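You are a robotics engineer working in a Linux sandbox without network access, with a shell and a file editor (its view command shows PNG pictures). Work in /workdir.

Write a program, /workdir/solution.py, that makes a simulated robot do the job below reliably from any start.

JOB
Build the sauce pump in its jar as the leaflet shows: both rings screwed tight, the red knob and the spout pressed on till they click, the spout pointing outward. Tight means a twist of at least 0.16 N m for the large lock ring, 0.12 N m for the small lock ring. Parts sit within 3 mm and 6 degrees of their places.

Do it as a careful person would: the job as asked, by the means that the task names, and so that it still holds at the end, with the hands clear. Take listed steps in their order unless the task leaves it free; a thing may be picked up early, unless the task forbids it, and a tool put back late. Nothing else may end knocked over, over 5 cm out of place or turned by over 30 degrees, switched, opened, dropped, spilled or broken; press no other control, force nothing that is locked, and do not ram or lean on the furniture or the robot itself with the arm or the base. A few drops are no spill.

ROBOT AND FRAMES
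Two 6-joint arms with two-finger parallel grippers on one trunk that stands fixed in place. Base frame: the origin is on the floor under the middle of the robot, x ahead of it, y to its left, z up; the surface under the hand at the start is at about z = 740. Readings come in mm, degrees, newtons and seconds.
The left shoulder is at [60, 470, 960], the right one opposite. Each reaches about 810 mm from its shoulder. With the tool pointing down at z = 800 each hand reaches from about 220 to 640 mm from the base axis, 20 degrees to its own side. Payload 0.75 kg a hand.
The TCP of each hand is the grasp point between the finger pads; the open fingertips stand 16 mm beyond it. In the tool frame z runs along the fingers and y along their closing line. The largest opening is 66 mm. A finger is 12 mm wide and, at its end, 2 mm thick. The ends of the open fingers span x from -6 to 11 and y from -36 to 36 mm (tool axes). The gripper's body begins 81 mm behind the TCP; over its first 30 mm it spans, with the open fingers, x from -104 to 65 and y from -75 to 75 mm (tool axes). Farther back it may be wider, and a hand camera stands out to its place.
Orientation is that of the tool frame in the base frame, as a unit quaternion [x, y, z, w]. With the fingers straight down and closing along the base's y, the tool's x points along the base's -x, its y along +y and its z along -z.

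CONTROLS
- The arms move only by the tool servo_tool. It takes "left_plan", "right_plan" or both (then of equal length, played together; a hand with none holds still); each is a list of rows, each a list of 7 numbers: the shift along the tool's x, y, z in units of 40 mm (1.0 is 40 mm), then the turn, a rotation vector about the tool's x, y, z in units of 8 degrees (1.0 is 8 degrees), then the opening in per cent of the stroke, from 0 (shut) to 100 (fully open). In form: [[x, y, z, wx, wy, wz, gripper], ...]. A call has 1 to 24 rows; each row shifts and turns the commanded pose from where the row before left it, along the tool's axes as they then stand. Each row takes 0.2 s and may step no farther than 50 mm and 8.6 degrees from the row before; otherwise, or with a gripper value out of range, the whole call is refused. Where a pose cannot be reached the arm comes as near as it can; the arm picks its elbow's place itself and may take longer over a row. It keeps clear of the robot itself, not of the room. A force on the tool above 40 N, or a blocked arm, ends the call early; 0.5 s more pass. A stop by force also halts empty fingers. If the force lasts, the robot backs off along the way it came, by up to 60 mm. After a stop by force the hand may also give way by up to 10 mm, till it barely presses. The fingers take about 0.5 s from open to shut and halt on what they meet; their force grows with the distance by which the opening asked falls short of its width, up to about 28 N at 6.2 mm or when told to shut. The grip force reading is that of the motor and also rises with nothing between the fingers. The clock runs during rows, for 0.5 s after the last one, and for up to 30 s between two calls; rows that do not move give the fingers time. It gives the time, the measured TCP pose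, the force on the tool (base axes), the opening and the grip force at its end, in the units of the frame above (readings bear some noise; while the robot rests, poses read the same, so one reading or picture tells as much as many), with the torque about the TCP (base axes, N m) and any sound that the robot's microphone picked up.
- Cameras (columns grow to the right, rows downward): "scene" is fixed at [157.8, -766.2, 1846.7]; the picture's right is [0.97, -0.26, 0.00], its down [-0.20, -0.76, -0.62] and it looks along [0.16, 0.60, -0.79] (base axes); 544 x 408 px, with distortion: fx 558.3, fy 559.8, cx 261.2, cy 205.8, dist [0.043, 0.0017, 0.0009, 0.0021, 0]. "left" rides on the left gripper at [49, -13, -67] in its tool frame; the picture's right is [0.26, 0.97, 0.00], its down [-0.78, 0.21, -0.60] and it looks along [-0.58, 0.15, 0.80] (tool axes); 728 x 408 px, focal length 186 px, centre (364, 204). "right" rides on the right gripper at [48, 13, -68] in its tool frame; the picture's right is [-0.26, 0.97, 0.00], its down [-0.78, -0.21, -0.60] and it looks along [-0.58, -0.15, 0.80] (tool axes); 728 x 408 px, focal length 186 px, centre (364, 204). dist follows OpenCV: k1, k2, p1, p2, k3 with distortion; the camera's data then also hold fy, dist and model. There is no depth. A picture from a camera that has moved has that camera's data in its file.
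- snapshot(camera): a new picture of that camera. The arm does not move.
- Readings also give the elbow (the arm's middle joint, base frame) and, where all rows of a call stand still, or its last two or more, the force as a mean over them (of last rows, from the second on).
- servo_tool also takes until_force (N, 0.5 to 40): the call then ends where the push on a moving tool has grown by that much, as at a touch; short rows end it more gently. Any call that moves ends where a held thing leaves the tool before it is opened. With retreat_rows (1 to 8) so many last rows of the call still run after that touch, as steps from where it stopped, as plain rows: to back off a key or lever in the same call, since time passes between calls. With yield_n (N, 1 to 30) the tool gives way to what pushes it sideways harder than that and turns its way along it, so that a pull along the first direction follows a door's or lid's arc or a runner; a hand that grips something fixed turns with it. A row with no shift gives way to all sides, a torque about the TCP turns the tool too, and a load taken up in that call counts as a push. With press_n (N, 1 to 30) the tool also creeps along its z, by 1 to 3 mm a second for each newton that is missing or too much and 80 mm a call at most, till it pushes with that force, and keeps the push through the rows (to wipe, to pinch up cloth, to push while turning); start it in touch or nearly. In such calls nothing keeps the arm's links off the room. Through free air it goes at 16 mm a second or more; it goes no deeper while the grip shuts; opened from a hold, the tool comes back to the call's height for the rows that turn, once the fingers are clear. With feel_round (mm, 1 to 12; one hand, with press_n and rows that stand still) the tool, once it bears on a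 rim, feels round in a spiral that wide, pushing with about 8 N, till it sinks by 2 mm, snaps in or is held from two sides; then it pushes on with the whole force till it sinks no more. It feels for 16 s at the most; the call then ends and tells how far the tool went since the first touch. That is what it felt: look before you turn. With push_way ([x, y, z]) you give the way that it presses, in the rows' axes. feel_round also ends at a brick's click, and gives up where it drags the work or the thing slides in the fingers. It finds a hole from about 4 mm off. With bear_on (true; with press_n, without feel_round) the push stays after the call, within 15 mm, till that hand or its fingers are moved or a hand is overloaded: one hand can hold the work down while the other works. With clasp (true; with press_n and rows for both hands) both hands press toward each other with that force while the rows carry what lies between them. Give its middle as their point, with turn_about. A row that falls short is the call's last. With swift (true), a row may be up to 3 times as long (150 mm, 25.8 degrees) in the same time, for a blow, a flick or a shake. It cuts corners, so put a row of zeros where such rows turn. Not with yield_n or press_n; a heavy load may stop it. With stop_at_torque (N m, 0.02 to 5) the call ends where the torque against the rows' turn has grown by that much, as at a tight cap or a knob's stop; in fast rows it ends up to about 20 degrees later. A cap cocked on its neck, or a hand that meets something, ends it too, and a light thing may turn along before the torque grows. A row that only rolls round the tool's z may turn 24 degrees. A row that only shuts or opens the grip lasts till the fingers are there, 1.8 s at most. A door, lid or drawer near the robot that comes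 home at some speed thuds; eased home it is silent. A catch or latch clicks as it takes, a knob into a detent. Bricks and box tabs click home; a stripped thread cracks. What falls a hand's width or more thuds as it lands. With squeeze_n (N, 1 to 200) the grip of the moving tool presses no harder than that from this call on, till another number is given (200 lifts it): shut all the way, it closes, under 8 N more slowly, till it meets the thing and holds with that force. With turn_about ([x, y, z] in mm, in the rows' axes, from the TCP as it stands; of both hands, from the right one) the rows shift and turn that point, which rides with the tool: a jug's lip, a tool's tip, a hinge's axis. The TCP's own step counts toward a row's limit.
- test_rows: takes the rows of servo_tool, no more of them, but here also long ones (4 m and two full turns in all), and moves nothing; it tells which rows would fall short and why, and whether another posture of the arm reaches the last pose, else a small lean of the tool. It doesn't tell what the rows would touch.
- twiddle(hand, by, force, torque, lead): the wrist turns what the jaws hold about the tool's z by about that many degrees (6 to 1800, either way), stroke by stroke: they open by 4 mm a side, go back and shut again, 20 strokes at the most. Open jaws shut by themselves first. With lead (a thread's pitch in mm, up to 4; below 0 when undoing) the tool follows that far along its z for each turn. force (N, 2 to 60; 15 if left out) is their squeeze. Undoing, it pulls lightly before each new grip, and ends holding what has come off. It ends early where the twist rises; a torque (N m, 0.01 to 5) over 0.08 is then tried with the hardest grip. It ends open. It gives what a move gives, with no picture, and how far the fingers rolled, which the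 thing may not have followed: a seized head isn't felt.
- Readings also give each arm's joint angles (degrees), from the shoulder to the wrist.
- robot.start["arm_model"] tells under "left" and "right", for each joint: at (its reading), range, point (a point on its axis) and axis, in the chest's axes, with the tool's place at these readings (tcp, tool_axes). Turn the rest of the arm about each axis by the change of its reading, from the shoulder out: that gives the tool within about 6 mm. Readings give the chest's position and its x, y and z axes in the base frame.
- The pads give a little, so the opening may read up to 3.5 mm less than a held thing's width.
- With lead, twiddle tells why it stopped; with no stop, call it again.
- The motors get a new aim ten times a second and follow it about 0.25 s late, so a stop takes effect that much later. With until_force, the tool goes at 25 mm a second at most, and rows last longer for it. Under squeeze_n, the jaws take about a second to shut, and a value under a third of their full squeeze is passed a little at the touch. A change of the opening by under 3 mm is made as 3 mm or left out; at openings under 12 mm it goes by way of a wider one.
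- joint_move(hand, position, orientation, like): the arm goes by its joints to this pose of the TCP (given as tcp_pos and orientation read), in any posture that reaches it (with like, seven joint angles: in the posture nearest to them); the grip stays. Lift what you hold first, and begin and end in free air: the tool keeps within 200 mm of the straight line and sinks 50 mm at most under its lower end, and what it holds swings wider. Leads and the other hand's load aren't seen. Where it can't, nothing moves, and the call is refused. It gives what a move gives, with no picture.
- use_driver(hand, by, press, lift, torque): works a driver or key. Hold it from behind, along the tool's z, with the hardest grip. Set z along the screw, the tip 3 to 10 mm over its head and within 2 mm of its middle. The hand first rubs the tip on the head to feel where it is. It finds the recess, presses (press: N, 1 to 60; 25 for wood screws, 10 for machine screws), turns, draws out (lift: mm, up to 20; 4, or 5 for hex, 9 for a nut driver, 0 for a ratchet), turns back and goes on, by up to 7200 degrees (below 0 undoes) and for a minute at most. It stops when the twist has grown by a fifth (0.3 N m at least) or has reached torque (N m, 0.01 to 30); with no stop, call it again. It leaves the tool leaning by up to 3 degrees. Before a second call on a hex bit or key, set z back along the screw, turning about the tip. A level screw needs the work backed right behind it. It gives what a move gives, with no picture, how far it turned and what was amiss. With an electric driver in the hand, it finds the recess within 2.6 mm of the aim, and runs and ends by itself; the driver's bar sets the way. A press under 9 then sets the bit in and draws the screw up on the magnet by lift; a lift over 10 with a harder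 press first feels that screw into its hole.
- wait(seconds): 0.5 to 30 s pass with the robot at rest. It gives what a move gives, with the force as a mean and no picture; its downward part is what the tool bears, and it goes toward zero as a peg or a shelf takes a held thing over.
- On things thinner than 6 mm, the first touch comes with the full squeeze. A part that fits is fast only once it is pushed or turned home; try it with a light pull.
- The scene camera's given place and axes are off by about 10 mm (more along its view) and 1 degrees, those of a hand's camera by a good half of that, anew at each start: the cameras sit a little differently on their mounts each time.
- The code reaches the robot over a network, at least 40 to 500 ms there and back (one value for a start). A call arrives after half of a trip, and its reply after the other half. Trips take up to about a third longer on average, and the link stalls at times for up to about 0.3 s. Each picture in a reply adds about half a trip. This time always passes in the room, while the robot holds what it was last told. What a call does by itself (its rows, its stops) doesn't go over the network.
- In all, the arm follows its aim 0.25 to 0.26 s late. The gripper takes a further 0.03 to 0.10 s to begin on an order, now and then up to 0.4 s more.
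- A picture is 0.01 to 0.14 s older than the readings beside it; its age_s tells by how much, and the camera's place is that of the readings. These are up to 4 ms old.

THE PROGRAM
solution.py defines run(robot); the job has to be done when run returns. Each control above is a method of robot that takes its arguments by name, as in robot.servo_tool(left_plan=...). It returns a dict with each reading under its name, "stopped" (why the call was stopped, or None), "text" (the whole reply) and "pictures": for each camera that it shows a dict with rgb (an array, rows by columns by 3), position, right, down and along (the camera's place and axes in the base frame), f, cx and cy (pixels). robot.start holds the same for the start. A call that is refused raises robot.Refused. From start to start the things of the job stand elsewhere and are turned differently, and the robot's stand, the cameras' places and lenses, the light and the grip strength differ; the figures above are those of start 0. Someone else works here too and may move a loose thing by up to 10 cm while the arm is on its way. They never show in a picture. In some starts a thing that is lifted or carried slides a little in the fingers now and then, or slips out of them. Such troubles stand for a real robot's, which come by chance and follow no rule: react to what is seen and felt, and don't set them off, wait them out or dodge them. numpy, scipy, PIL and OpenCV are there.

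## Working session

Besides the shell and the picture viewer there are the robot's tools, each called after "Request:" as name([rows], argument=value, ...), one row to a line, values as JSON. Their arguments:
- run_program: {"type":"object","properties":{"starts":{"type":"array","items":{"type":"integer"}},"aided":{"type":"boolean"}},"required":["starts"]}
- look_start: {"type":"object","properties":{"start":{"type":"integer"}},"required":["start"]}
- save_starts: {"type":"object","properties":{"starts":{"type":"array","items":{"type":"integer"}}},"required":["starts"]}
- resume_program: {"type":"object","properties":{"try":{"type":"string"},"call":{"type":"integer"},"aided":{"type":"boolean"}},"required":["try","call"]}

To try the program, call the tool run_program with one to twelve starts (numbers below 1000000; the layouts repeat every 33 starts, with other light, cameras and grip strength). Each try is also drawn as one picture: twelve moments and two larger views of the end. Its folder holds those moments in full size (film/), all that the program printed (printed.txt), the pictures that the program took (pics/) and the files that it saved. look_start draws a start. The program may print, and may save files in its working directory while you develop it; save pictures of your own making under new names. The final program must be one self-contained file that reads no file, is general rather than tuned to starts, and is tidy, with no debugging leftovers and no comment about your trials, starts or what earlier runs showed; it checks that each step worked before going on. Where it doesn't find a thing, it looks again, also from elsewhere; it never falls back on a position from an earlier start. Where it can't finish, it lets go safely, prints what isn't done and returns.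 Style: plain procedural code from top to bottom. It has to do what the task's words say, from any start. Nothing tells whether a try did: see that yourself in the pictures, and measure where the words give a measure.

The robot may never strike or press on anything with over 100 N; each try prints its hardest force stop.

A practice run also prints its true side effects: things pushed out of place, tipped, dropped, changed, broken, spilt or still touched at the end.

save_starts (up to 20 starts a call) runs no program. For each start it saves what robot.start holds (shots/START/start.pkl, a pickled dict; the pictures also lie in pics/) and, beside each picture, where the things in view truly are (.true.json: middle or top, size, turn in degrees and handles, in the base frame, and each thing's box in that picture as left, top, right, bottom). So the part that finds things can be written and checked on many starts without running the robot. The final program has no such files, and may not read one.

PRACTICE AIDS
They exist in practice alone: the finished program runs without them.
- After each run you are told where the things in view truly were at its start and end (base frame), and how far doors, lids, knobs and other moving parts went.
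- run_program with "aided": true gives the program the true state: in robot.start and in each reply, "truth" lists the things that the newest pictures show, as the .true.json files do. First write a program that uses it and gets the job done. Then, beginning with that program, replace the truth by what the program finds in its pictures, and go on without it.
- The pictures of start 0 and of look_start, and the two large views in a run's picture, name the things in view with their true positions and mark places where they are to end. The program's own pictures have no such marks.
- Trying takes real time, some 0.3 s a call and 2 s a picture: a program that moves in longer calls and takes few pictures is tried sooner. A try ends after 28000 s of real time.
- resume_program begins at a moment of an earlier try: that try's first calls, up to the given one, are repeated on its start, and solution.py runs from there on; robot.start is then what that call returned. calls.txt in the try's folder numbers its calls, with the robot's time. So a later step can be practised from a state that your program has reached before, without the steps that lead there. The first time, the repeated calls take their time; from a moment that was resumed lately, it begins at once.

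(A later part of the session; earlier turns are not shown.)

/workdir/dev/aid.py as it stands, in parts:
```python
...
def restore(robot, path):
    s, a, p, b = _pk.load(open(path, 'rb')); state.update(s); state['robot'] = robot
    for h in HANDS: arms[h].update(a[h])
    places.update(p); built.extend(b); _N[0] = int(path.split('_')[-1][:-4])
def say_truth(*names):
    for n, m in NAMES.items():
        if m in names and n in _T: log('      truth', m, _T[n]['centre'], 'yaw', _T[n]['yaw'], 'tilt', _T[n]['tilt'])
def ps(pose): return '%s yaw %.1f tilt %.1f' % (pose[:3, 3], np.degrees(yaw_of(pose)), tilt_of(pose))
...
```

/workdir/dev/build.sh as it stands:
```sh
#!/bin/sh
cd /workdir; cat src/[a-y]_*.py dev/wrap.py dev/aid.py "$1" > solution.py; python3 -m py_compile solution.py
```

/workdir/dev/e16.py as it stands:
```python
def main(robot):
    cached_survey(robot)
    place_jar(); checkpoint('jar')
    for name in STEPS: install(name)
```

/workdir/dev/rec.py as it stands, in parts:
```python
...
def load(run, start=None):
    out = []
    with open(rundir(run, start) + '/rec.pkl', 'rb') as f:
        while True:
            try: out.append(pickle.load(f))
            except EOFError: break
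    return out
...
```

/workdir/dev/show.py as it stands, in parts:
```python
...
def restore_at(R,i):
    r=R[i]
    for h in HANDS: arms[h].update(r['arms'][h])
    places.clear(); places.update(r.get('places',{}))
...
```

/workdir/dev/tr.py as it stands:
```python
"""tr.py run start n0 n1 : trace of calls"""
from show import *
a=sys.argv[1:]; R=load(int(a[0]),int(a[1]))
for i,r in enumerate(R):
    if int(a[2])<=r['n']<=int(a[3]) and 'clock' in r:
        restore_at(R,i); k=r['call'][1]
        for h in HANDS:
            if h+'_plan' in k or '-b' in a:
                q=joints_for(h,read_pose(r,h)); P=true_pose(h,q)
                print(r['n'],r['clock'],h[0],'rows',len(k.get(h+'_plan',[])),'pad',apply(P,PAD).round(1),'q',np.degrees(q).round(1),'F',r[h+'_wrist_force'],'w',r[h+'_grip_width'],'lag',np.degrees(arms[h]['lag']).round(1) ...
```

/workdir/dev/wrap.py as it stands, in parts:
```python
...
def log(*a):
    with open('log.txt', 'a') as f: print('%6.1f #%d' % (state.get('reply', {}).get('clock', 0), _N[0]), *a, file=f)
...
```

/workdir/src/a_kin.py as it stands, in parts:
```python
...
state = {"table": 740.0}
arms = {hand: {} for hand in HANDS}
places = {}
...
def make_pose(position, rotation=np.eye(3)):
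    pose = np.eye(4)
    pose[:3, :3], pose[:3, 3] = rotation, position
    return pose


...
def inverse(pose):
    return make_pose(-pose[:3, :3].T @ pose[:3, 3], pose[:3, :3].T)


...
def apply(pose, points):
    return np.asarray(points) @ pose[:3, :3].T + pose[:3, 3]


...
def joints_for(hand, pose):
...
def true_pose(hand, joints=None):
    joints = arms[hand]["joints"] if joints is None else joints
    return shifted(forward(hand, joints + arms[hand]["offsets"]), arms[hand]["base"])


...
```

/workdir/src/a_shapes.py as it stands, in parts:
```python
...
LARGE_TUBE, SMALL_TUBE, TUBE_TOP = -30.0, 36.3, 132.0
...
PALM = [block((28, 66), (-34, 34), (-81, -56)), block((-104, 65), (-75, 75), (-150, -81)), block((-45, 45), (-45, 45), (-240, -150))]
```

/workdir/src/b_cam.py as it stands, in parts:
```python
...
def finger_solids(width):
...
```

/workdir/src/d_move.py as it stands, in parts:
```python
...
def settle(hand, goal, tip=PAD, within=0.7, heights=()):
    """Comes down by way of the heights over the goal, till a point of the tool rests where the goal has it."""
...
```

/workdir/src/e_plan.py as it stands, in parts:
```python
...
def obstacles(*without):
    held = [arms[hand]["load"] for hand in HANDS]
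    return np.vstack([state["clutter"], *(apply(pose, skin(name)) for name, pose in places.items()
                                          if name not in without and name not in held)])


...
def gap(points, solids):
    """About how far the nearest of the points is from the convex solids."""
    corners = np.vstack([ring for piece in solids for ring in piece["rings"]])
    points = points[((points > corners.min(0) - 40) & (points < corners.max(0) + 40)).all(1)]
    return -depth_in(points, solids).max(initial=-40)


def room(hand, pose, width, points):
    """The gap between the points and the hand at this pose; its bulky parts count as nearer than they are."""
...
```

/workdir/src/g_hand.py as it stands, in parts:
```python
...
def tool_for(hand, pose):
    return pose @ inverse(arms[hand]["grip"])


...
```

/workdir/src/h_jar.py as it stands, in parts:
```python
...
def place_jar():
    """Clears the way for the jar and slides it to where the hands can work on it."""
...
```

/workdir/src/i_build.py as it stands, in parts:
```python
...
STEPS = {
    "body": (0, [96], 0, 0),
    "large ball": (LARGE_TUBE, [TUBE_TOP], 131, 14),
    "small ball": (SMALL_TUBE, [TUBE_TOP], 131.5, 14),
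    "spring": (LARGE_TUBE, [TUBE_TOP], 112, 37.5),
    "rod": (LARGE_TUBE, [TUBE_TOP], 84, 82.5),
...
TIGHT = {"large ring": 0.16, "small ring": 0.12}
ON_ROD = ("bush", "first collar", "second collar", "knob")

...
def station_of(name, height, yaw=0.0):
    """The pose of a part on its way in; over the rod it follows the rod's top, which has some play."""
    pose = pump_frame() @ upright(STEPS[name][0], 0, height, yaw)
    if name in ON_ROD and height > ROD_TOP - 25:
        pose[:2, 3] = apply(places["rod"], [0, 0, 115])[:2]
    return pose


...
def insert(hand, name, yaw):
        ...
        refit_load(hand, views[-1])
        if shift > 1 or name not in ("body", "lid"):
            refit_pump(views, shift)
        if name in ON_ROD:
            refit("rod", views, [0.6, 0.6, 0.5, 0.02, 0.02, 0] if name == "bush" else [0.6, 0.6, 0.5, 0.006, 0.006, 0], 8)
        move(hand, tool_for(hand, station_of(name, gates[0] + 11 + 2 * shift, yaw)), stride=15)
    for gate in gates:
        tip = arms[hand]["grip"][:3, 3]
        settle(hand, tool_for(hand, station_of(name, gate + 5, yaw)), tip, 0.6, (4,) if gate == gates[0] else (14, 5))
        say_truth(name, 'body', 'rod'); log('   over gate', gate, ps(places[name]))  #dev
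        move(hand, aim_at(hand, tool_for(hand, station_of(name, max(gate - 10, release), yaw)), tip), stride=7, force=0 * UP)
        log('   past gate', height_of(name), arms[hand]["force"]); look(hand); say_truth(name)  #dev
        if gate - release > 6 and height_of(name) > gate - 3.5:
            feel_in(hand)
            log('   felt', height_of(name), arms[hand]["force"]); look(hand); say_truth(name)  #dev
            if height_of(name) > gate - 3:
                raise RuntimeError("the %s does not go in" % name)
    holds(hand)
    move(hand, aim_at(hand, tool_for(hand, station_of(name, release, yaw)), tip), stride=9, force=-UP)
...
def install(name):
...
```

```bash
cd /workdir; cut -c1-260 runs/032_start99/log.txt | sed -n '24,70p'; python3 dev/tr.py 32 99 95 116
```

```text
 114.6 #73    in hand body [-0.07 -0.06  0.03] [-0.01 -0.1  -0.09] share 0.48 n 153
 120.4 #77       settled 1 [ 0.06 -0.29 -1.19]
 120.4 #77       truth body [329.0, 63.0, 922.0] yaw -179.0 tilt 1
 120.4 #77       truth rod [482.0, 350.0, 798.0] yaw 99.0 tilt 0
 120.4 #77    over gate 96 [326.65  60.52 857.32] yaw -179.7 tilt 0.0
 121.9 #78    past gate 89.13987958422013 [-0.3 -0.7 -1.8]
 121.9 #79       truth body [328.0, 63.0, 911.0] yaw -179.0 tilt 2
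 125.6 #80    down 2.7484268574672797 [-0.3 -0.4 -1. ]
 125.6 #81       truth body [326.0, 63.0, 825.0] yaw -179.0 tilt 1
 131.6 #86    pump [326.2   60.71 757.32] yaw 0.3 tilt 0.0 moved [-0.38 -0.09 -0.19] share 0.52 n 115
 131.6 #86    refit body [326.72  60.33 755.93] yaw -179.0 tilt 0.0 moved [-0.13  0.48 -1.58] share 0.54 n 169
 131.6 #86    SEAT body -1.4 tilt 0.0
 131.6 #86       truth jar [326.0, 63.0, 796.0] yaw -179.0 tilt 0
 131.6 #86       truth body [327.0, 63.0, 822.0] yaw -178.0 tilt 0
 131.6 #86 CHECKPOINT body
 131.6 #86 PICK large ball right cost 10.3 [491.38 -53.5  761.17] yaw -120.0 tilt 156.0
 139.8 #89    refit large ball [492.51 -51.53 741.33] yaw 0.0 tilt 0.0 moved [-0.2  -0.32  0.02] share 0.69 n 23
 139.8 #89    sighted large ball share 0.69 colour 0.92
 139.8 #89       truth large ball [491.0, -47.0, 749.0] yaw -145.0 tilt 0
 141.7 #91    refit large ball [492.31 -51.62 741.57] yaw 0.0 tilt 0.0 moved [-0.19 -0.1   0.25] share 0.57 n 24
 141.7 #91    sighted large ball share 0.57 colour 0.89
 141.7 #91       truth large ball [491.0, -47.0, 749.0] yaw -145.0 tilt 0
 146.6 #94       settled 0 [-0.38  0.57 -0.41]
 147.9 #95    width 17.1 32.7
 149.6 #97    in hand large ball [-0.44 -0.15 -0.4 ] [-0.04  0.12 -0.02] share 0.53 n 29
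 153.6 #99    in hand large ball [ 1.01 -0.01 -0.03] [-0.01 -0.41 -0.01] share 0.16 n 29
 153.6 #99    pump [327.14  59.76 755.6 ] yaw -178.9 tilt 0.0 moved [-0.41  0.58 -0.33] share 0.48 n 90
 155.7 #101    in hand large ball [0.65 0.17 0.22] [ 0.03 -0.22  0.02] share 0.15 n 29
 155.7 #101    pump [327.29  59.64 755.51] yaw -178.9 tilt 0.0 moved [-0.15  0.13 -0.09] share 0.47 n 205
 165.5 #108       settled 3 [-0.35 -1.3  -0.08]
 165.5 #108       truth body [327.0, 63.0, 822.0] yaw -178.0 tilt 0
 165.5 #108       truth large ball [358.0, 64.0, 901.0] yaw -175.0 tilt 1
 165.5 #108       truth rod [482.0, 350.0, 798.0] yaw 99.0 tilt 0
 165.5 #108    over gate 132.0 [356.93  58.93 892.43] yaw -29.2 tilt 0.4
 166.8 #109    past gate 132.79604388929647 [-2.  -1.9  0.6]
 166.8 #110       truth large ball [359.0, 65.0, 897.0] yaw -175.0 tilt 1
 168.7 #111    down 129.74124805832503 [0.8 2.1 2.1]
 168.7 #112       truth large ball [360.0, 64.0, 894.0] yaw -175.0 tilt 1
 172.7 #114 CHECKPOINT large ball
 172.7 #114 PICK small ball right cost 11.0 [347.53 -67.25 757.8 ] yaw 105.0 tilt 165.0
 172.7 #115    >> servo_tool stopped in row 19 (right hand): the force on the tool passed its limit at 42 N (the readings are from after the stop); the commanded pose is now the measured one ['stops so far: 1, the hardest at 42 N', 'stopped in row 19 (right ha
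 178.8 #115 Traceback (most recent call last):
  File "solution.py", line 1704, in run
    try: main(_Proxy(robot))
         ~~~~^^^^^^^^^^^^^^^
  File "solution.py", line 1748, in main
    for name in STEPS: install(name)
95 147.9 r rows 1 pad [494.3 -50.  750.8] q [ 40.8  50.5  71.9  15.8  34.6 -27.8] F [-4.5, -3.4, -1.0] w 17.1 lag [-0.1 -0.3  0.1 -0.2 -0.3  0.1]
96 149.6 r rows 4 pad [492.8 -51.8 770.2] q [ 40.8  48.2  71.9  14.9  37.6 -26.8] F [2.5, 3.0, -3.0] w 17.1 lag [-0.1 -0.3  0.1 -0.2 -0.3  0.1]
98 153.6 r rows 12 pad [375.   73.8 927.4] q [ 63.6  45.   46.9 -11.6  67.3  35.9] F [-2.9, -5.5, -1.3] w 17.1 lag [-0.1 -0.8  0.2 -0.1 -0.5  0.1]
100 155.7 r rows 3 pad [361.7  61.2 910.1] q [ 64.1  41.6  56.1 -11.8  63.   38.1] F [4.4, 8.5, 0.2] w 17.1 lag [-0.2 -0.6  0.2  0.2 -0.4  0. ]
102 157.7 r rows 2 pad [360.9  61.7 909.4] q [ 64.2  41.5  56.4 -11.9  62.6  38.4] F [3.7, 8.2, -0.4] w 17.1 lag [-0.1 -0.9  0.3  0.3 -0.4  0. ]
103 159.0 r rows 2 pad [360.   62.2 906.3] q [ 64.2  41.5  57.1 -11.6  61.8  38.3] F [-0.9, -2.3, -0.5] w 17.1 lag [-0.1 -1.   0.2  0.5 -0.4 -0.3]
104 160.3 r rows 2 pad [360.3  62.4 904.7] q [ 64.2  41.5  57.5 -11.7  61.3  38.3] F [1.3, 1.4, 0.9] w 17.1 lag [-0.1 -0.8  0.   0.2 -0.1 -0.1]
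105 161.6 r rows 2 pad [360.4  62.6 904.2] q [ 64.2  41.6  57.4 -11.7  61.2  38.2] F [0.7, 0.6, 0.0] w 17.1 lag [-0.1 -0.7  0.1  0.2 -0.2  0. ]
106 162.9 r rows 2 pad [360.9  62.8 902.6] q [ 64.1  41.5  57.9 -11.7  60.6  38.7] F [2.8, 6.6, 0.5] w 17.1 lag [-0.1 -0.7  0.5  0.2 -0.5  0.1]
107 164.2 r rows 2 pad [360.2  61.7 899.9] q [ 64.2  41.5  58.4 -11.8  60.4  38.7] F [2.7, 5.6, 0.0] w 17.1 lag [-0.1 -0.7  0.5  0.2 -0.4 -0.1]
108 165.5 r rows 2 pad [360.1  60.7 902. ] q [ 64.1  41.5  57.9 -11.5  61.1  38.5] F [2.0, 2.7, -1.8] w 17.1 lag [-0.1 -0.9  0.5  0.2 -0.4 -0. ]
109 166.8 r rows 2 pad [361.8  61.8 897.8] q [ 64.   41.8  58.2 -11.6  60.2  38.4] F [-2.0, -1.9, 0.6] w 17.1 lag [-0.  -0.8  0.5  0.  -0.7 -0. ]
111 168.7 r rows 2 pad [362.3  61.4 894.8] q [ 64.   41.9  58.7 -11.9  59.6  38.8] F [0.8, 2.1, 2.1] w 17.1 lag [-0.  -0.8  0.5  0.  -0.7 -0. ]
113 170.8 r rows 2 pad [361.8  61.  893.9] q [ 64.1  41.8  59.  -12.3  59.5  39.1] F [0.8, 2.1, 2.0] w 26.2 lag [-0.  -0.8  0.5  0.  -0.7 -0. ]
114 172.7 r rows 5 pad [362.4  60.2 922. ] q [ 64.2  41.4  54.2 -11.9  65.4  37.4] F [0.7, 0.8, -7.3] w 26.6 lag [-0.  -0.8  0.5  0.  -0.7 -0. ]
115 178.8 r rows 19 pad [352.9 -31.1 880.3] q [ 49.9  26.6  88.4  21.7  47.8 114.9] F [-0.7, 1.4, 3.3] w 65.7 lag [-0.1 -1.5  0.2  0.3 -0.4 -0.2]
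```

```bash
cd /workdir; cat > dev/t36.py <<'E'
from show import *
R=load(32,99); i=[k for k,r in enumerate(R) if r['n']==115][0]; restore_at(R,i)
_,_,state['clutter'],state['mat'],_=pickle.load(open('/workdir/tmp/det_99.pkl','rb'))
h='right'; P=arms[h]['command'].copy(); pts=obstacles(); 
for row in R[i]['call'][1]['right_plan']:
    P=P@make_pose(np.array(row[:3])*40,Rotation.from_rotvec(np.radians(np.array(row[3:6])*8)).as_matrix())
    q=joints_for(h,P); T=true_pose(h,q); L=apply(inverse(T),pts)
    print(T[:3,3].round(),np.degrees(q).round(),'room %.1f fing %.1f palm %.1f'%(room(h,T,66,pts),gap(L,finger_solids(66)),gap(L,PALM)))
print(R[i]['text'])
E
python3 dev/t36.py; ls runs/032_start99/film
```

```text
[359.  50. 953.] [63. 37. 58. -9. 64. 43.] room 33.0 fing 39.5 palm 40.0
[358.  41. 952.] [62. 35. 61. -7. 63. 49.] room 33.0 fing 40.0 palm 40.0
[357.  32. 951.] [61. 34. 64. -5. 62. 55.] room 33.0 fing 40.0 palm 40.0
[357.  23. 950.] [60. 32. 66. -3. 61. 61.] room 33.0 fing 40.0 palm 40.0
[356.  14. 949.] [59. 31. 69. -1. 61. 66.] room 33.0 fing 40.0 palm 40.0
[355.   5. 947.] [58. 30. 71.  1. 61. 72.] room 33.0 fing 40.0 palm 40.0
[354.  -4. 946.] [57. 28. 73.  4. 60. 78.] room 33.0 fing 40.0 palm 40.0
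[353. -13. 945.] [56. 27. 75.  6. 60. 84.] room 33.0 fing 40.0 palm 40.0
[352. -23. 944.] [55. 26. 77.  8. 61. 90.] room 33.0 fing 40.0 palm 40.0
[351. -32. 943.] [53. 25. 78. 10. 61. 96.] room 33.0 fing 40.0 palm 40.0
[350. -41. 942.] [ 52.  24.  80.  12.  62. 101.] room 33.0 fing 40.0 palm 40.0
[349. -50. 941.] [ 51.  24.  81.  14.  62. 107.] room 33.0 fing 40.0 palm 40.0
[348. -59. 940.] [ 50.  23.  83.  16.  63. 113.] room 33.0 fing 40.0 palm 40.0
[347. -68. 938.] [ 49.  22.  84.  18.  63. 119.] room 33.0 fing 40.0 palm 40.0
[348. -68. 895.] [ 49.  26.  87.  18.  58. 117.] room 33.0 fing 40.0 palm 40.0
[348. -67. 862.] [ 49.  28.  89.  19.  53. 115.] room 33.0 fing 40.0 palm 40.0
[348. -67. 830.] [ 49.  32.  91.  20.  49. 114.] room 33.0 fing 40.0 palm 40.0
[349. -67. 797.] [ 49.  35.  92.  21.  44. 112.] room 15.5 fing 26.8 palm 22.5
[349. -67. 797.] [ 49.  35.  92.  21.  44. 112.] room 15.5 fing 26.8 palm 22.5
clock: 178.8
left_tcp_pos: [295.0, 406.3, 1000.8]
left_orientation: [0.02, 1.0, 0.006, -0.003]
left_wrist_force: [-0.6, 0.1, -0.4]
left_moment: [-0.01, 0.02, -0.01]
left_grip_width: 46.7
left_finger_force: 0.0
left_joint angles: [15.7, -20.4, 0.0, 122.2, -0.6, 78.6, 13.5]
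left_elbow: [13.1, 483.1, 1262.1]
right_tcp_pos: [355.1, -34.0, 892.8]
right_orientation: [0.609, 0.763, 0.166, -0.136]
right_wrist_force: [-0.7, 1.4, 3.3]
right_moment: [0.08, -0.21, -0.08]
right_grip_width: 65.7
right_finger_force: 0.7
right_joint angles: [49.9, 26.8, 0.0, 88.2, 21.7, 47.9, 114.8]
right_elbow: [181.0, -326.0, 1201.1]
right joints allow a turn about the tool's z of: [60.0, -290.0]
chest position: [0.0, 0.3, 960.0]
chest axes: [[1.0, 0.0, 0.0], [0.0, 1.0, -0.0001], [0.0, 0.0001, 1.0]]
stops so far: 1, the hardest at 42 N
stopped in row 19 (right hand): the force on the tool passed its limit at 42 N (the readings are from after the stop); the commanded pose is now the measured one
00_65s.png
01_71s.png
02_84s.png
03_89s.png
04_95s.png
05_111s.png
06_118s.png
07_136s.png
08_144s.png
09_154s.png
10_173s.png
11_179s.png
```

```bash
cd /workdir; python3 -c "
import cv2
a=cv2.imread('runs/032_start99/film.png'); print(a.shape); cv2.imwrite('tmp/o.png',a[400:])"
```

```text
(1000, 1280, 3)
```

View /workdir/tmp/o.png

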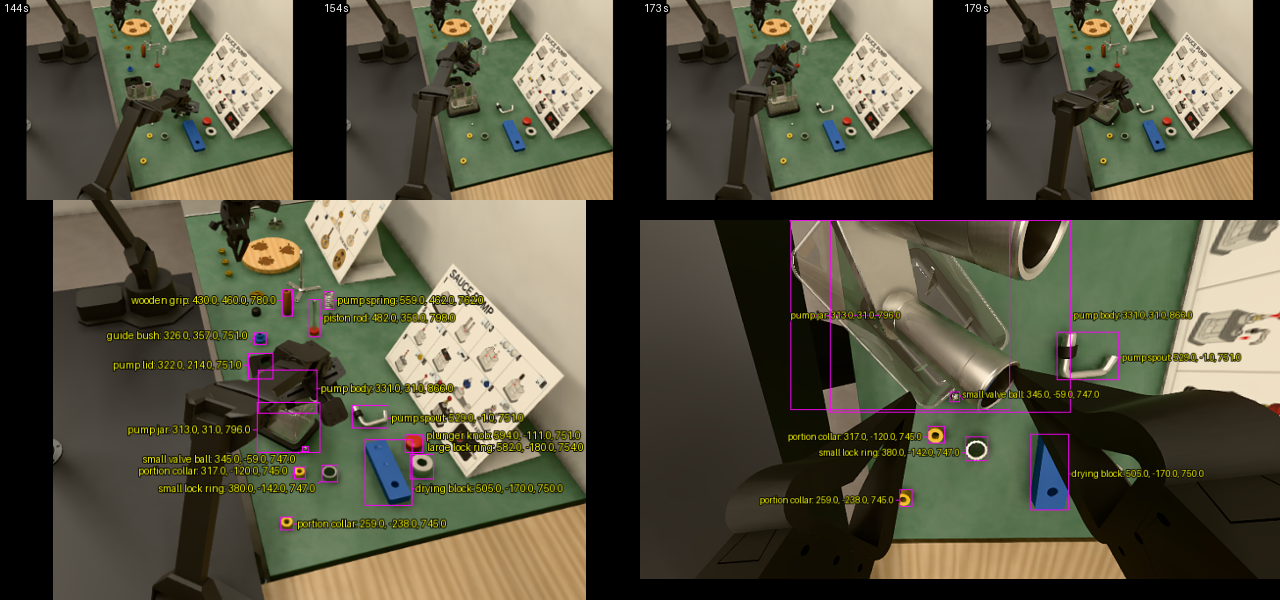

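```bash
cd /workdir; python3 - <<'E'
p='src/i_build.py'; s=open(p).read()
s=s.replace('(LARGE_TUBE, [TUBE_TOP], 131, 14)','(LARGE_TUBE, [TUBE_TOP], 136, 14)').replace('(SMALL_TUBE, [TUBE_TOP], 131.5, 14)','(SMALL_TUBE, [TUBE_TOP], 136, 14)')
s=s.replace('''        settle(hand, tool_for(hand, station_of(name, gate + 5, yaw)), tip, 0.6, (4,) if gate == gates[0] else (14, 5))
        say_truth(name, 'body', 'rod'); log('   over gate', gate, ps(places[name]))  #dev
''','''        settle(hand, tool_for(hand, station_of(name, gate + 5, yaw)), tip, 1.5 if name in ROOMY else 0.6, (4,) if gate == gates[0] else (14, 5))
        say_truth(name); log('   over gate', gate, ps(places[name]))  #dev
        if release > gate:
            return
''')
s=s.replace('ON_ROD = (','ROOMY = ("body", "large ball", "small ball")\nON_ROD = (')
open(p,'w').write(s)
E
cat > dev/e17.py <<'E'
def main(robot):
    restore(robot, '/workdir/runs/@RUN@/ck_@N@.pkl')
    if not built: place_jar()
    for name in STEPS:
        if name not in built: install(name)
E
cat > dev/res.sh <<'E'
#!/bin/sh
# res.sh 032_start99 86 [e-file]
cd /workdir; sed "s/@RUN@/$1/; s/@N@/$2/" ${3:-dev/e17.py} > tmp/e.py; dev/build.sh tmp/e.py
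E
chmod +x dev/res.sh; dev/res.sh 032_start99 86
```

```text
(no output)
```

Request:
resume_program(try="032_start99", call=86, aided=true)

```text
start 99: the program ran to its end; ended at 904 s after 445 calls; force stops 0; side effects: none; picture: runs/033_start99/film.png
truly, at the start (base frame, mm): pump jar middle [326.0, 63.0, 796.0], turned -179.0 degrees; pump body middle [553.0, 246.0, 806.0], turned -177.0 degrees; large valve ball middle [491.0, -47.0, 749.0], turned -145.0 degrees; small valve ball middle [345.0, -59.0, 747.0], turned 137.0 degrees; pump spring middle [559.0, 462.0, 762.0], turned -37.0 degrees; piston rod middle [482.0, 350.0, 798.0], turned 99.0 degrees; pump lid middle [322.0, 214.0, 751.0], turned -93.0 degrees; guide bush middle [326.0, 357.0, 751.0], turned -18.0 degrees; portion collar middle [317.0, -120.0, 745.0], turned -129.0 degrees; portion collar middle [259.0, -238.0, 745.0], turned 151.0 degrees; large lock ring middle [582.0, -180.0, 754.0], turned -37.0 degrees; small lock ring middle [380.0, -142.0, 747.0], turned -59.0 degrees; plunger knob middle [594.0, -111.0, 751.0], turned 93.0 degrees; pump spout middle [529.0, -1.0, 751.0], turned 6.0 degrees; drying block middle [505.0, -170.0, 750.0], turned -90.0 degrees; wooden grip middle [430.0, 460.0, 780.0], turned 90.0 degrees
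truly, at the end (base frame, mm): pump jar middle [326.0, 63.0, 796.0], turned -179.0 degrees; pump body middle [327.0, 63.0, 822.0], turned 179.0 degrees; piston rod middle [357.0, 63.0, 896.0], turned 72.0 degrees; pump lid middle [327.0, 63.0, 857.0], turned -180.0 degrees; guide bush middle [357.0, 63.0, 892.0], turned -62.0 degrees; portion collar middle [317.0, -120.0, 745.0], turned -129.0 degrees; portion collar middle [330.0, -190.0, 745.0], turned 156.0 degrees; large lock ring middle [357.0, 63.0, 882.0], turned -11.0 degrees; small lock ring middle [291.0, 64.0, 876.0], turned -91.0 degrees; plunger knob middle [594.0, -111.0, 751.0], turned 93.0 degrees; pump spout middle [529.0, -1.0, 751.0], turned 6.0 degrees; drying block middle [505.0, -170.0, 750.0], turned -90.0 degrees; wooden grip middle [430.0, 460.0, 780.0], turned 90.0 degrees; end knob middle [340.0, 480.0, 750.0], turned 90.0 degrees; heat guard middle [360.0, 570.0, 747.0], turned 90.0 degrees; three-armed stem middle [512.0, 560.0, 812.0], turned -90.0 degrees
Traceback (most recent call last):
  File "solution.py", line 1707, in run
    try: main(_Proxy(robot))
         ~~~~^^^^^^^^^^^^^^^
  File "solution.py", line 1752, in main
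    if name not in built: install(name)
                          ~~~~~~~^^^^^^
  File "solution.py", line 1652, in install
    hand, yaw = take(name)
                ~~~~^^^^^^
  File "solution.py", line 1648, in take
    raise RuntimeError("the %s cannot be picked up" % name)
RuntimeError: the first collar cannot be picked up
```

```bash
cd /workdir; cut -c1-200 runs/033_start99/log.txt | grep -v -e 'truth rod' -e 'truth body' | awk 'NR>18' | grep -v -e '   refit' | head -230
```

```text
 171.9 #110 CHECKPOINT large ball
 171.9 #110 PICK small ball right cost 8.3 [346.98 -65.19 759.19] yaw -75.0 tilt 156.0
 176.6 #112    sighted small ball share 0.64 colour 1.00
 176.6 #112       truth small ball [345.0, -59.0, 747.0] yaw 137.0 tilt 0
 178.8 #114    sighted small ball share 0.59 colour 0.96
 178.8 #114       truth small ball [345.0, -59.0, 747.0] yaw 137.0 tilt 0
 184.6 #118       settled 1 [1.02 0.47 0.22]
 185.9 #119    width 12.2 32.7
 187.6 #121    in hand small ball [-1.96 -0.09 -0.91] [-0.02  0.32 -0.01] share 0.28 n 21
 192.5 #123    in hand small ball [ 0.08 -0.07 -0.29] [-0.   -0.28 -0.01] share 0.22 n 21
 192.5 #123    pump [328.44  59.87 754.83] yaw -178.7 tilt 0.0 moved [-0.35  0.19 -0.84] share 0.47 n 152
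 194.7 #125    in hand small ball [0.65 0.07 0.2 ] [-0.   -0.21  0.  ] share 0.21 n 21
 194.7 #125    pump [328.67  59.91 754.84] yaw -178.7 tilt 0.0 moved [-0.23 -0.04  0.  ] share 0.50 n 252
 199.2 #128       settled 0 [0.22 1.   1.27]
 199.2 #128       truth small ball [292.0, 64.0, 900.0] yaw 78.0 tilt 3
 199.2 #128    over gate 132.0 [292.6   60.06 893.1 ] yaw -58.2 tilt 0.4
 202.5 #130 CHECKPOINT small ball
 202.5 #130 PICK spring left cost 5.9 [563.39 457.95 786.38] yaw 180.0 tilt 180.0
 210.1 #133    sighted spring share 0.43 colour 0.72
 210.1 #133       truth spring [559.0, 462.0, 762.0] yaw -37.0 tilt 0
 212.0 #135    sighted spring share 0.50 colour 0.70
 212.0 #135       truth spring [559.0, 462.0, 762.0] yaw -37.0 tilt 0
 216.8 #138       settled 0 [-0.01  0.21  0.55]
 218.1 #139    width 25.8 32.7
 219.7 #141    in hand spring [-0.27  0.07  0.52] [-0.23 -1.67 -0.02] share 0.51 n 104
 229.0 #144    in hand spring [-0.22 -0.34  0.36] [0.05 0.1  0.04] share 0.47 n 105
 229.0 #144    pump [327.12  59.77 755.06] yaw -178.6 tilt 0.0 moved [1.55 0.11 0.22] share 0.55 n 124
 231.2 #146    in hand spring [ 0.4  -0.06 -0.21] [0.27 1.39 0.01] share 0.45 n 106
 231.2 #146    pump [327.    59.75 755.08] yaw -178.6 tilt 0.0 moved [0.12 0.01 0.02] share 0.53 n 243
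 239.7 #152       settled 3 [-0.19 -0.15  1.4 ]
 239.7 #152       truth spring [356.0, 64.0, 916.0] yaw -96.0 tilt 0
 239.7 #152    over gate 132.0 [356.81  60.34 893.48] yaw -58.7 tilt 0.5
 241.4 #153    past gate 122.91077885396544 [ 0.3 -1.2  2. ]
 241.4 #154       truth spring [357.0, 63.0, 901.0] yaw -96.0 tilt 0
 243.7 #155    down 111.70937270610705 [-0.1 -0.1  0.6]
 243.7 #156       truth spring [357.0, 63.0, 889.0] yaw -96.0 tilt 0
 247.8 #158 CHECKPOINT spring
 247.8 #158 PICK rod left cost 4.5 [486.07 345.46 840.64] yaw 150.0 tilt 180.0
 251.5 #160    sighted rod share 0.60 colour 0.85
 253.4 #162    sighted rod share 0.60 colour 0.82
 258.6 #165       settled 0 [ 0.26 -0.7  -0.29]
 259.9 #166    width 8.7 33.3
 261.5 #168    in hand rod [-0.58  0.06  1.2 ] [-0.07 -0.34  0.02] share 0.61 n 159
 267.2 #170    in hand rod [-0.09  0.05  0.  ] [ 0.15 -0.    0.01] share 0.65 n 159
 267.2 #170    pump [326.57  60.01 755.19] yaw -178.8 tilt 0.0 moved [ 0.43 -0.27  0.12] share 0.60 n 103
 269.3 #172    in hand rod [ 0.33 -0.06 -0.15] [0.05 0.43 0.01] share 0.60 n 160
 269.3 #172    pump [326.95  59.74 755.22] yaw -178.8 tilt 0.0 moved [-0.38  0.27  0.03] share 0.56 n 200
 275.1 #176       settled 1 [-0.08 -0.09  1.18]
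 275.1 #176    over gate 132.0 [356.87  60.29 893.4 ] yaw -28.8 tilt 0.1
 276.7 #177    past gate 121.67880105447057 [ 4.1 -5.1  0.9]
 279.4 #179    down 84.57479147575589 [ 0.5 -1.3  1.3]
 285.6 #185    pump [327.16  59.86 755.26] yaw -178.6 tilt 0.0 moved [-0.21 -0.11  0.04] share 0.65 n 217
 285.6 #185    SEAT rod 1.7 tilt 0.3
 285.6 #185       truth jar [326.0, 63.0, 796.0] yaw -179.0 tilt 0
 285.6 #185 CHECKPOINT rod
 285.6 #185 PICK lid left cost 9.3 [323.4  211.46 769.38] yaw -93.0 tilt 168.0
 294.0 #188    sighted lid share 0.49 colour 0.99
 294.0 #188       truth lid [322.0, 214.0, 751.0] yaw -93.0 tilt 0
 295.9 #190    sighted lid share 0.50 colour 0.98
 295.9 #190       truth lid [322.0, 214.0, 751.0] yaw -93.0 tilt 0
 300.5 #193       settled 0 [-0.39 -0.29  0.11]
 302.3 #194    width 49.4 32.7
 304.0 #196    in hand lid [-0.21 -0.18 -0.45] [-0.14  0.73 -0.33] share 0.50 n 211
 309.1 #198    in hand lid [ 0.12 -0.09 -0.07] [ 0.16 -0.09  0.1 ] share 0.52 n 211
 309.1 #198    pump [327.39  60.04 755.28] yaw -178.6 tilt 0.0 moved [-0.24 -0.18  0.02] share 0.72 n 13
 312.3 #200    in hand lid [-0.01  0.01  0.02] [ 0.02 -0.03 -0.02] share 0.50 n 211
 318.2 #204       settled 1 [-0.28 -0.17 -1.42]
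 318.2 #204       truth lid [327.0, 63.0, 966.0] yaw -178.0 tilt 1
 318.2 #204    over gate 197.5 [327.12  59.87 956.36] yaw -178.3 tilt 0.1
 319.7 #205    past gate 189.09167056832177 [ 0.2 -0.9  0.5]
 319.7 #206       truth lid [329.0, 63.0, 954.0] yaw -178.0 tilt 1
 324.8 #209       settled 0 [-0.09 -0.14  0.39]
 324.8 #209       truth lid [327.0, 63.0, 897.0] yaw -178.0 tilt 1
 324.8 #209    over gate 127.0 [327.31  59.9  887.66] yaw -178.2 tilt 0.4
 326.5 #210    past gate 116.1883860146404 [ 1.  -0.2  1.5]
 326.5 #211       truth lid [327.0, 63.0, 881.0] yaw -178.0 tilt 1
 328.7 #212    down 99.10503591453084 [-0.5  0.8  3.8]
 328.7 #213       truth lid [327.0, 63.0, 864.0] yaw -178.0 tilt 1
 334.8 #218    pump [326.78  60.08 755.88] yaw -178.7 tilt 0.0 moved [ 0.61 -0.05  0.6 ] share 0.45 n 176
 334.8 #218    SEAT lid 1.6 tilt 1.0
 334.8 #218       truth jar [326.0, 63.0, 796.0] yaw -179.0 tilt 0
 334.8 #218       truth lid [327.0, 63.0, 860.0] yaw -178.0 tilt 4
 334.8 #218 CHECKPOINT lid
 334.8 #218 PICK bush left cost 8.2 [330.41 354.15 770.26] yaw 165.0 tilt 180.0
 341.7 #220    sighted bush share 0.61 colour 1.00
 341.7 #220       truth bush [326.0, 357.0, 751.0] yaw -18.0 tilt 0
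 343.6 #222    sighted bush share 0.55 colour 1.00
 343.6 #222       truth bush [326.0, 357.0, 751.0] yaw -18.0 tilt 0
 348.2 #225       settled 0 [-0.98 -0.41 -0.65]
 349.5 #226    width 16.3 33.1
 351.2 #228    in hand bush [-0.64 -0.11  0.79] [0.19 1.24 0.  ] share 0.49 n 135
 356.9 #230    in hand bush [ 0.08 -0.06 -0.28] [ 0.16 -0.27  0.02] share 0.43 n 136
 356.9 #230    pump [327.13  60.16 756.28] yaw -178.8 tilt 0.0 moved [-0.35 -0.07  0.4 ] share 0.38 n 204
 359.1 #232    in hand bush [-0.37 -0.03  0.52] [ 0.22  0.07 -0.01] share 0.49 n 135
 359.1 #232    pump [326.92  60.16 756.34] yaw -178.7 tilt 0.0 moved [ 0.21 -0.01  0.05] share 0.35 n 423
 363.7 #235       settled 0 [-0.55 -0.14 -1.11]
 363.7 #235       truth bush [356.0, 65.0, 969.0] yaw -61.0 tilt 1
 363.7 #235    over gate 197.5 [356.01  61.91 957.73] yaw -43.7 tilt 0.1
 365.2 #236    past gate 190.80720755376217 [ 0.5 -0.3  1.7]
 365.2 #237       truth bush [356.0, 64.0, 958.0] yaw -61.0 tilt 1
 370.2 #240       settled 0 [-0.22  0.17  0.22]
 370.2 #240       truth bush [356.0, 65.0, 904.0] yaw -61.0 tilt 2
 370.2 #240    over gate 132.0 [356.69  61.01 893.55] yaw -43.6 tilt 0.6
 371.8 #241    past gate 125.80432610669743 [0.8 0.3 7.2]
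 371.8 #242       truth bush [356.0, 64.0, 893.0] yaw -61.0 tilt 2
 373.7 #243    down 125.3090157293733 [ 2.2 -1.6  9.8]
 373.7 #244       truth bush [357.0, 64.0, 892.0] yaw -61.0 tilt 0
 379.7 #249    pump [327.44  60.62 756.62] yaw -178.5 tilt 0.0 moved [-0.53 -0.45  0.28] share 0.27 n 280
 379.7 #249    SEAT bush 1.8 tilt 0.2
 379.7 #249       truth jar [326.0, 63.0, 796.0] yaw -179.0 tilt 0
 379.7 #249       truth bush [357.0, 64.0, 892.0] yaw -61.0 tilt 0
 379.7 #249 CHECKPOINT bush
 379.7 #249 PICK large ring right cost 7.6 [ 578.81 -186.42  767.2 ] yaw -150.0 tilt 156.0
 388.3 #252    sighted large ring share 0.45 colour 1.00
 388.3 #252       truth large ring [582.0, -180.0, 754.0] yaw -37.0 tilt 0
 390.3 #254    sighted large ring share 0.43 colour 1.00
 390.3 #254       truth large ring [582.0, -180.0, 754.0] yaw -37.0 tilt 0
 396.3 #258       settled 1 [-0.59  0.06 -1.15]
 398.1 #259    width 46.7 33.0
 399.8 #261    in hand large ring [-0.72  0.2   1.93] [ 0.09 -0.65 -0.07] share 0.38 n 164
 405.5 #263    in hand large ring [-0.61 -0.05  0.29] [ 0.06 -0.25 -0.05] share 0.41 n 162
 405.5 #263    pump [328.02  59.1  756.67] yaw -178.5 tilt 0.0 moved [-0.54  1.54  0.05] share 0.33 n 172
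 407.7 #265    in hand large ring [-0.28  0.    0.38] [-0.05 -0.12  0.01] share 0.41 n 161
 407.7 #265    pump [327.76  59.09 756.79] yaw -178.4 tilt 0.0 moved [0.26 0.   0.12] share 0.32 n 421
 412.2 #268       settled 0 [ 0.41 -0.09  0.81]
 412.2 #268       truth large ring [357.0, 63.0, 974.0] yaw -9.0 tilt 1
 412.2 #268    over gate 197.5 [358.15  59.83 960.1 ] yaw 31.4 tilt 0.1
 413.9 #269    past gate 187.01604919734325 [1.8 2.4 0.1]
 413.9 #270       truth large ring [357.0, 63.0, 957.0] yaw -9.0 tilt 1
 421.7 #275       settled 2 [ 0.19  0.12 -0.27]
 421.7 #275       truth large ring [357.0, 64.0, 911.0] yaw -8.0 tilt 1
 421.7 #275    over gate 136 [357.94  60.05 897.52] yaw 31.5 tilt 0.2
 423.4 #276    past gate 127.30015062353311 [-0.1 -0.2 -0.5]
 423.4 #277       truth large ring [357.0, 63.0, 898.0] yaw -9.0 tilt 1
 425.3 #278    down 119.2308757889947 [2.  1.6 0.1]
 425.3 #279       truth large ring [356.0, 63.0, 890.0] yaw -9.0 tilt 1
 431.4 #284    pump [327.19  59.42 756.38] yaw -178.2 tilt 0.0 moved [ 0.56 -0.35 -0.41] share 0.32 n 225
 431.4 #284    SEAT large ring 6.8 tilt 0.9
 431.4 #284       truth jar [326.0, 63.0, 796.0] yaw -179.0 tilt 0
 431.4 #284       truth large ring [356.0, 63.0, 888.0] yaw -9.0 tilt 0
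 431.4 #284 CHECKPOINT loose large ring
 431.4 #284 SCREW large ring left 320
 443.1 #288    pump [327.47  59.53 756.48] yaw -178.5 tilt 0.0 moved [-0.28 -0.1   0.1 ] share 0.34 n 134
 448.0 #291       settled 0 [-0.06  0.11 -0.62]
 454.5 #293    stroke 319.7027524596061 None moment 0.05 [0.15, 0.03, 0.04] [ 0.6 -0.3  2.2] 47.5
 454.5 #293       truth jar [326.0, 63.0, 796.0] yaw -179.0 tilt 0
 454.5 #293       truth large ring [357.0, 64.0, 887.0] yaw 32.0 tilt 0
 465.8 #300       settled 3 [-0.07 -0.29  1.88]
 472.2 #302    stroke 639.2861479020421 None moment -0.06 [0.03, -0.21, 0.04] [-0.9  1.6  0.4] 46.0
 472.2 #302       truth jar [326.0, 63.0, 796.0] yaw -179.0 tilt 0
 472.2 #302       truth large ring [357.0, 64.0, 885.0] yaw 72.0 tilt 0
 481.1 #307       settled 2 [-0.96  0.21  0.09]
 487.5 #309    stroke 958.5202283609618 None moment -0.02 [0.11, 0.06, 0.04] [-0.4  1.4  0.1] 47.1
 487.5 #309       truth jar [326.0, 63.0, 796.0] yaw -179.0 tilt 0
 487.5 #309       truth large ring [356.0, 63.0, 883.0] yaw 112.0 tilt 0
 495.1 #313       settled 1 [-0.46 -0.79 -0.5 ]
 496.6 #315    >> servo_tool stopped in row 10 (left hand): the torque grew by the amount asked; the commanded pose is now the measured one ['stopped in row 10 (left hand): the torque grew by the amou
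 499.6 #315    stroke 1091.8464568320185 stopped in row 10 (left hand): the torque grew by the amount asked; the commanded pose is now the measured one moment -0.02 [0.0, -0.05, -0.18] [0.1 0.4 0.8] 4
 499.6 #315       truth jar [326.0, 63.0, 796.0] yaw -179.0 tilt 0
 499.6 #315       truth large ring [357.0, 63.0, 882.0] yaw -9.0 tilt 0
 500.8 #316    more 133.34188456464827 [0.03, 0.0, 0.07]
 502.1 #317    more 134.9947949119712 [0.2, 0.09, 0.12]
 503.4 #318    more 135.8584497449289 [-0.03, -0.06, 0.26]
 504.7 #319    more 135.95908934480184 [-0.13, -0.02, 0.53]
 513.0 #325    pump [327.14  60.96 756.55] yaw -179.7 tilt 0.0 moved [ 0.29 -1.43  0.08] share 0.42 n 362
 513.0 #325    SEAT large ring 2.2 tilt 0.4
 513.0 #325       truth jar [326.0, 63.0, 796.0] yaw -179.0 tilt 0
 513.0 #325       truth large ring [357.0, 63.0, 882.0] yaw -11.0 tilt 0
 513.0 #325 CHECKPOINT large ring
 513.0 #325 PICK small ring right cost 7.1 [ 379.8  -146.53  760.65] yaw -90.0 tilt 168.0
 523.1 #328    sighted small ring share 0.45 colour 1.00
 523.1 #328       truth small ring [380.0, -142.0, 747.0] yaw -59.0 tilt 0
 525.1 #330    sighted small ring share 0.46 colour 1.00
 525.1 #330       truth small ring [380.0, -142.0, 747.0] yaw -59.0 tilt 0
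 529.7 #333       settled 0 [-0.08  0.38 -0.12]
 531.0 #334    width 33.1 33.1
 532.7 #336    in hand small ring [-0.59 -0.05  0.8 ] [-0.03 -1.47 -0.01] share 0.42 n 143
 538.7 #338    in hand small ring [-0.04 -0.21  0.36] [ 0.11 -0.52 -0.08] share 0.49 n 141
 538.7 #338    pump [327.6   59.97 756.43] yaw 179.7 tilt 0.0 moved [-0.46  0.99 -0.12] share 0.39 n 263
 540.9 #340    in hand small ring [-0.01 -0.02 -0.12] [ 0.2   0.41 -0.09] share 0.50 n 141
 540.9 #340    pump [327.69  59.91 756.31] yaw 179.9 tilt 0.0 moved [-0.09  0.06 -0.11] share 0.41 n 443
 546.8 #344       settled 1 [0.25 0.41 0.33]
 546.8 #344       truth small ring [290.0, 63.0, 902.0] yaw -89.0 tilt 1
 546.8 #344    over gate 132.0 [291.64  60.41 893.65] yaw -30.4 tilt 0.5
 548.5 #345    past gate 124.34863938607418 [-0.1  1.5  1.4]
 548.5 #346       truth small ring [290.0, 64.0, 889.0] yaw -89.0 tilt 1
 550.4 #347    down 120.03581428919733 [0.2 0.5 1.6]
 550.4 #348       truth small ring [290.0, 63.0, 885.0] yaw -89.0 tilt 1
 556.4 #353    pump [327.05  59.63 756.16] yaw 179.8 tilt 0.0 moved [ 0.64  0.28 -0.16] share 0.45 n 428
 556.4 #353    SEAT small ring 5.9 tilt 0.8
 556.4 #353       truth jar [326.0, 63.0, 796.0] yaw -179.0 tilt 0
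 556.4 #353       truth small ring [290.0, 63.0, 882.0] yaw -90.0 tilt 0
 556.4 #353 CHECKPOINT loose small ring
 556.4 #353 SCREW small ring left 230
 567.0 #357    pump [326.34  60.7  756.57] yaw 179.6 tilt 0.0 moved [ 0.71 -1.06  0.41] share 0.39 n 211
 571.9 #360       settled 0 [-0.26 -0.51  0.5 ]
 577.5 #362    stroke 229.1407837454249 None moment -0.01 [-0.25, -0.04, 0.01] [0.6 0.4 0.3] 32.3
 577.5 #362       truth jar [326.0, 63.0, 796.0] yaw -179.0 tilt 0
 577.5 #362       truth small ring [289.0, 64.0, 881.0] yaw 41.0 tilt 0
 584.3 #366       settled 1 [-0.18  0.07  0.06]
 589.7 #368    stroke 458.46660339207926 None moment 0.05 [-0.02, -0.03, 0.05] [-0.5  1.2 -0.3] 33.1
 589.7 #368       truth jar [326.0, 63.0, 796.0] yaw -179.0 tilt 0
 589.7 #368       truth small ring [290.0, 63.0, 880.0] yaw 172.0 tilt 0
 596.5 #372       settled 1 [-0.77 -0.33  1.09]
 601.9 #374    stroke 687.7544113093759 None moment 0.01 [-0.01, 0.1, 0.06] [ 1.9 -0.6 -0.7] 32.3
 601.9 #374       truth jar [326.0, 63.0, 796.0] yaw -179.0 tilt 0
 601.9 #374       truth small ring [292.0, 64.0, 880.0] yaw -56.0 tilt 1
 608.7 #378       settled 1 [ 0.24 -0.42  0.89]
 614.1 #380    stroke 917.1526701605933 None moment 0.0 [0.01, -0.03, 0.01] [ 3.  -5.2  0.4] 32.7
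 614.1 #380       truth jar [326.0, 63.0, 796.0] yaw -179.0 tilt 0
 614.1 #380       truth small ring [290.0, 64.0, 877.0] yaw 74.0 tilt 0
 620.7 #384       settled 1 [0.13 0.98 0.17]
 622.2 #386    >> servo_tool stopped in row 13 (left hand): the torque grew by the amount asked; the commanded pose is now the measured one ['stopped in row 13 (left hand): the torque grew by the amou
 625.8 #386    stroke 1095.20173990382 stopped in row 13 (left hand): the torque grew by the amount asked; the commanded pose is now the measured one moment 0.02 [0.04, -0.04, -0.09] [-0.5 -0.7 -2.6] 
 625.8 #386       truth jar [326.0, 63.0, 796.0] yaw -179.0 tilt 0
 625.8 #386       truth small ring [290.0, 62.0, 876.0] yaw -88.0 tilt 0
 627.1 #387    more 178.13136513636863 [0.1, 0.1, 0.15]
 628.4 #388    more 179.29227132049104 [0.12, 0.11, 0.28]
 629.6 #389    more 180.8498498394548 [0.03, -0.15, 0.33]
 630.9 #390    more 182.78427027329775 [0.06, 0.04, 0.36]
 639.2 #396    pump [327.73  60.42 757.16] yaw 179.4 tilt 0.0 moved [-1.39  0.26  0.59] share 0.35 n 436
 639.2 #396    SEAT small ring 0.5 tilt 0.6
 639.2 #396       truth jar [326.0, 63.0, 796.0] yaw -179.0 tilt 0
 639.2 #396       truth small ring [291.0, 64.0, 876.0] yaw -91.0 tilt 0
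 639.2 #396 CHECKPOINT small ring
 639.2 #396 PICK first collar right cost 8.6 [ 256.68 -239.07  759.9 ] yaw 135.0 tilt 156.0
 648.0 #399    sighted first collar share 0.02 colour 0.00
 648.0 #399       truth first collar [317.0, -120.0, 745.0] yaw -129.0 tilt 0
 648.0 #399 SEARCH first collar [ 258.56 -240.94  746.  ]
 664.5 #407    found 0.0785744354708999 [ 340.2  -192.69  740.55] yaw -0.0 tilt 0.0
```

```bash
cd /workdir; cut -c1-200 runs/033_start99/log.txt | tail -22 | head -9; python3 dev/show.py 33 99 401 403 405 407 -f -r
```

```text
 884.7 #521       truth first collar [317.0, -120.0, 745.0] yaw -129.0 tilt 0
 886.6 #523    refit first collar [ 330.02 -192.75  741.38] yaw 0.0 tilt 0.0 moved [-0.    0.01  0.08] share 0.61 n 87
 886.6 #523    sighted first collar share 0.61 colour 0.29
 886.6 #523       truth first collar [317.0, -120.0, 745.0] yaw -129.0 tilt 0
 886.6 #523 SEARCH first collar [ 330.02 -192.76  746.44]
 902.8 #531    found 0.2850279451000001 [ 330.22 -193.29  741.37] yaw 0.0 tilt 0.0
 902.8 #531       truth first collar [317.0, -120.0, 745.0] yaw -129.0 tilt 0
 902.8 #531 Traceback (most recent call last):
  File "solution.py", line 1707, in run
```

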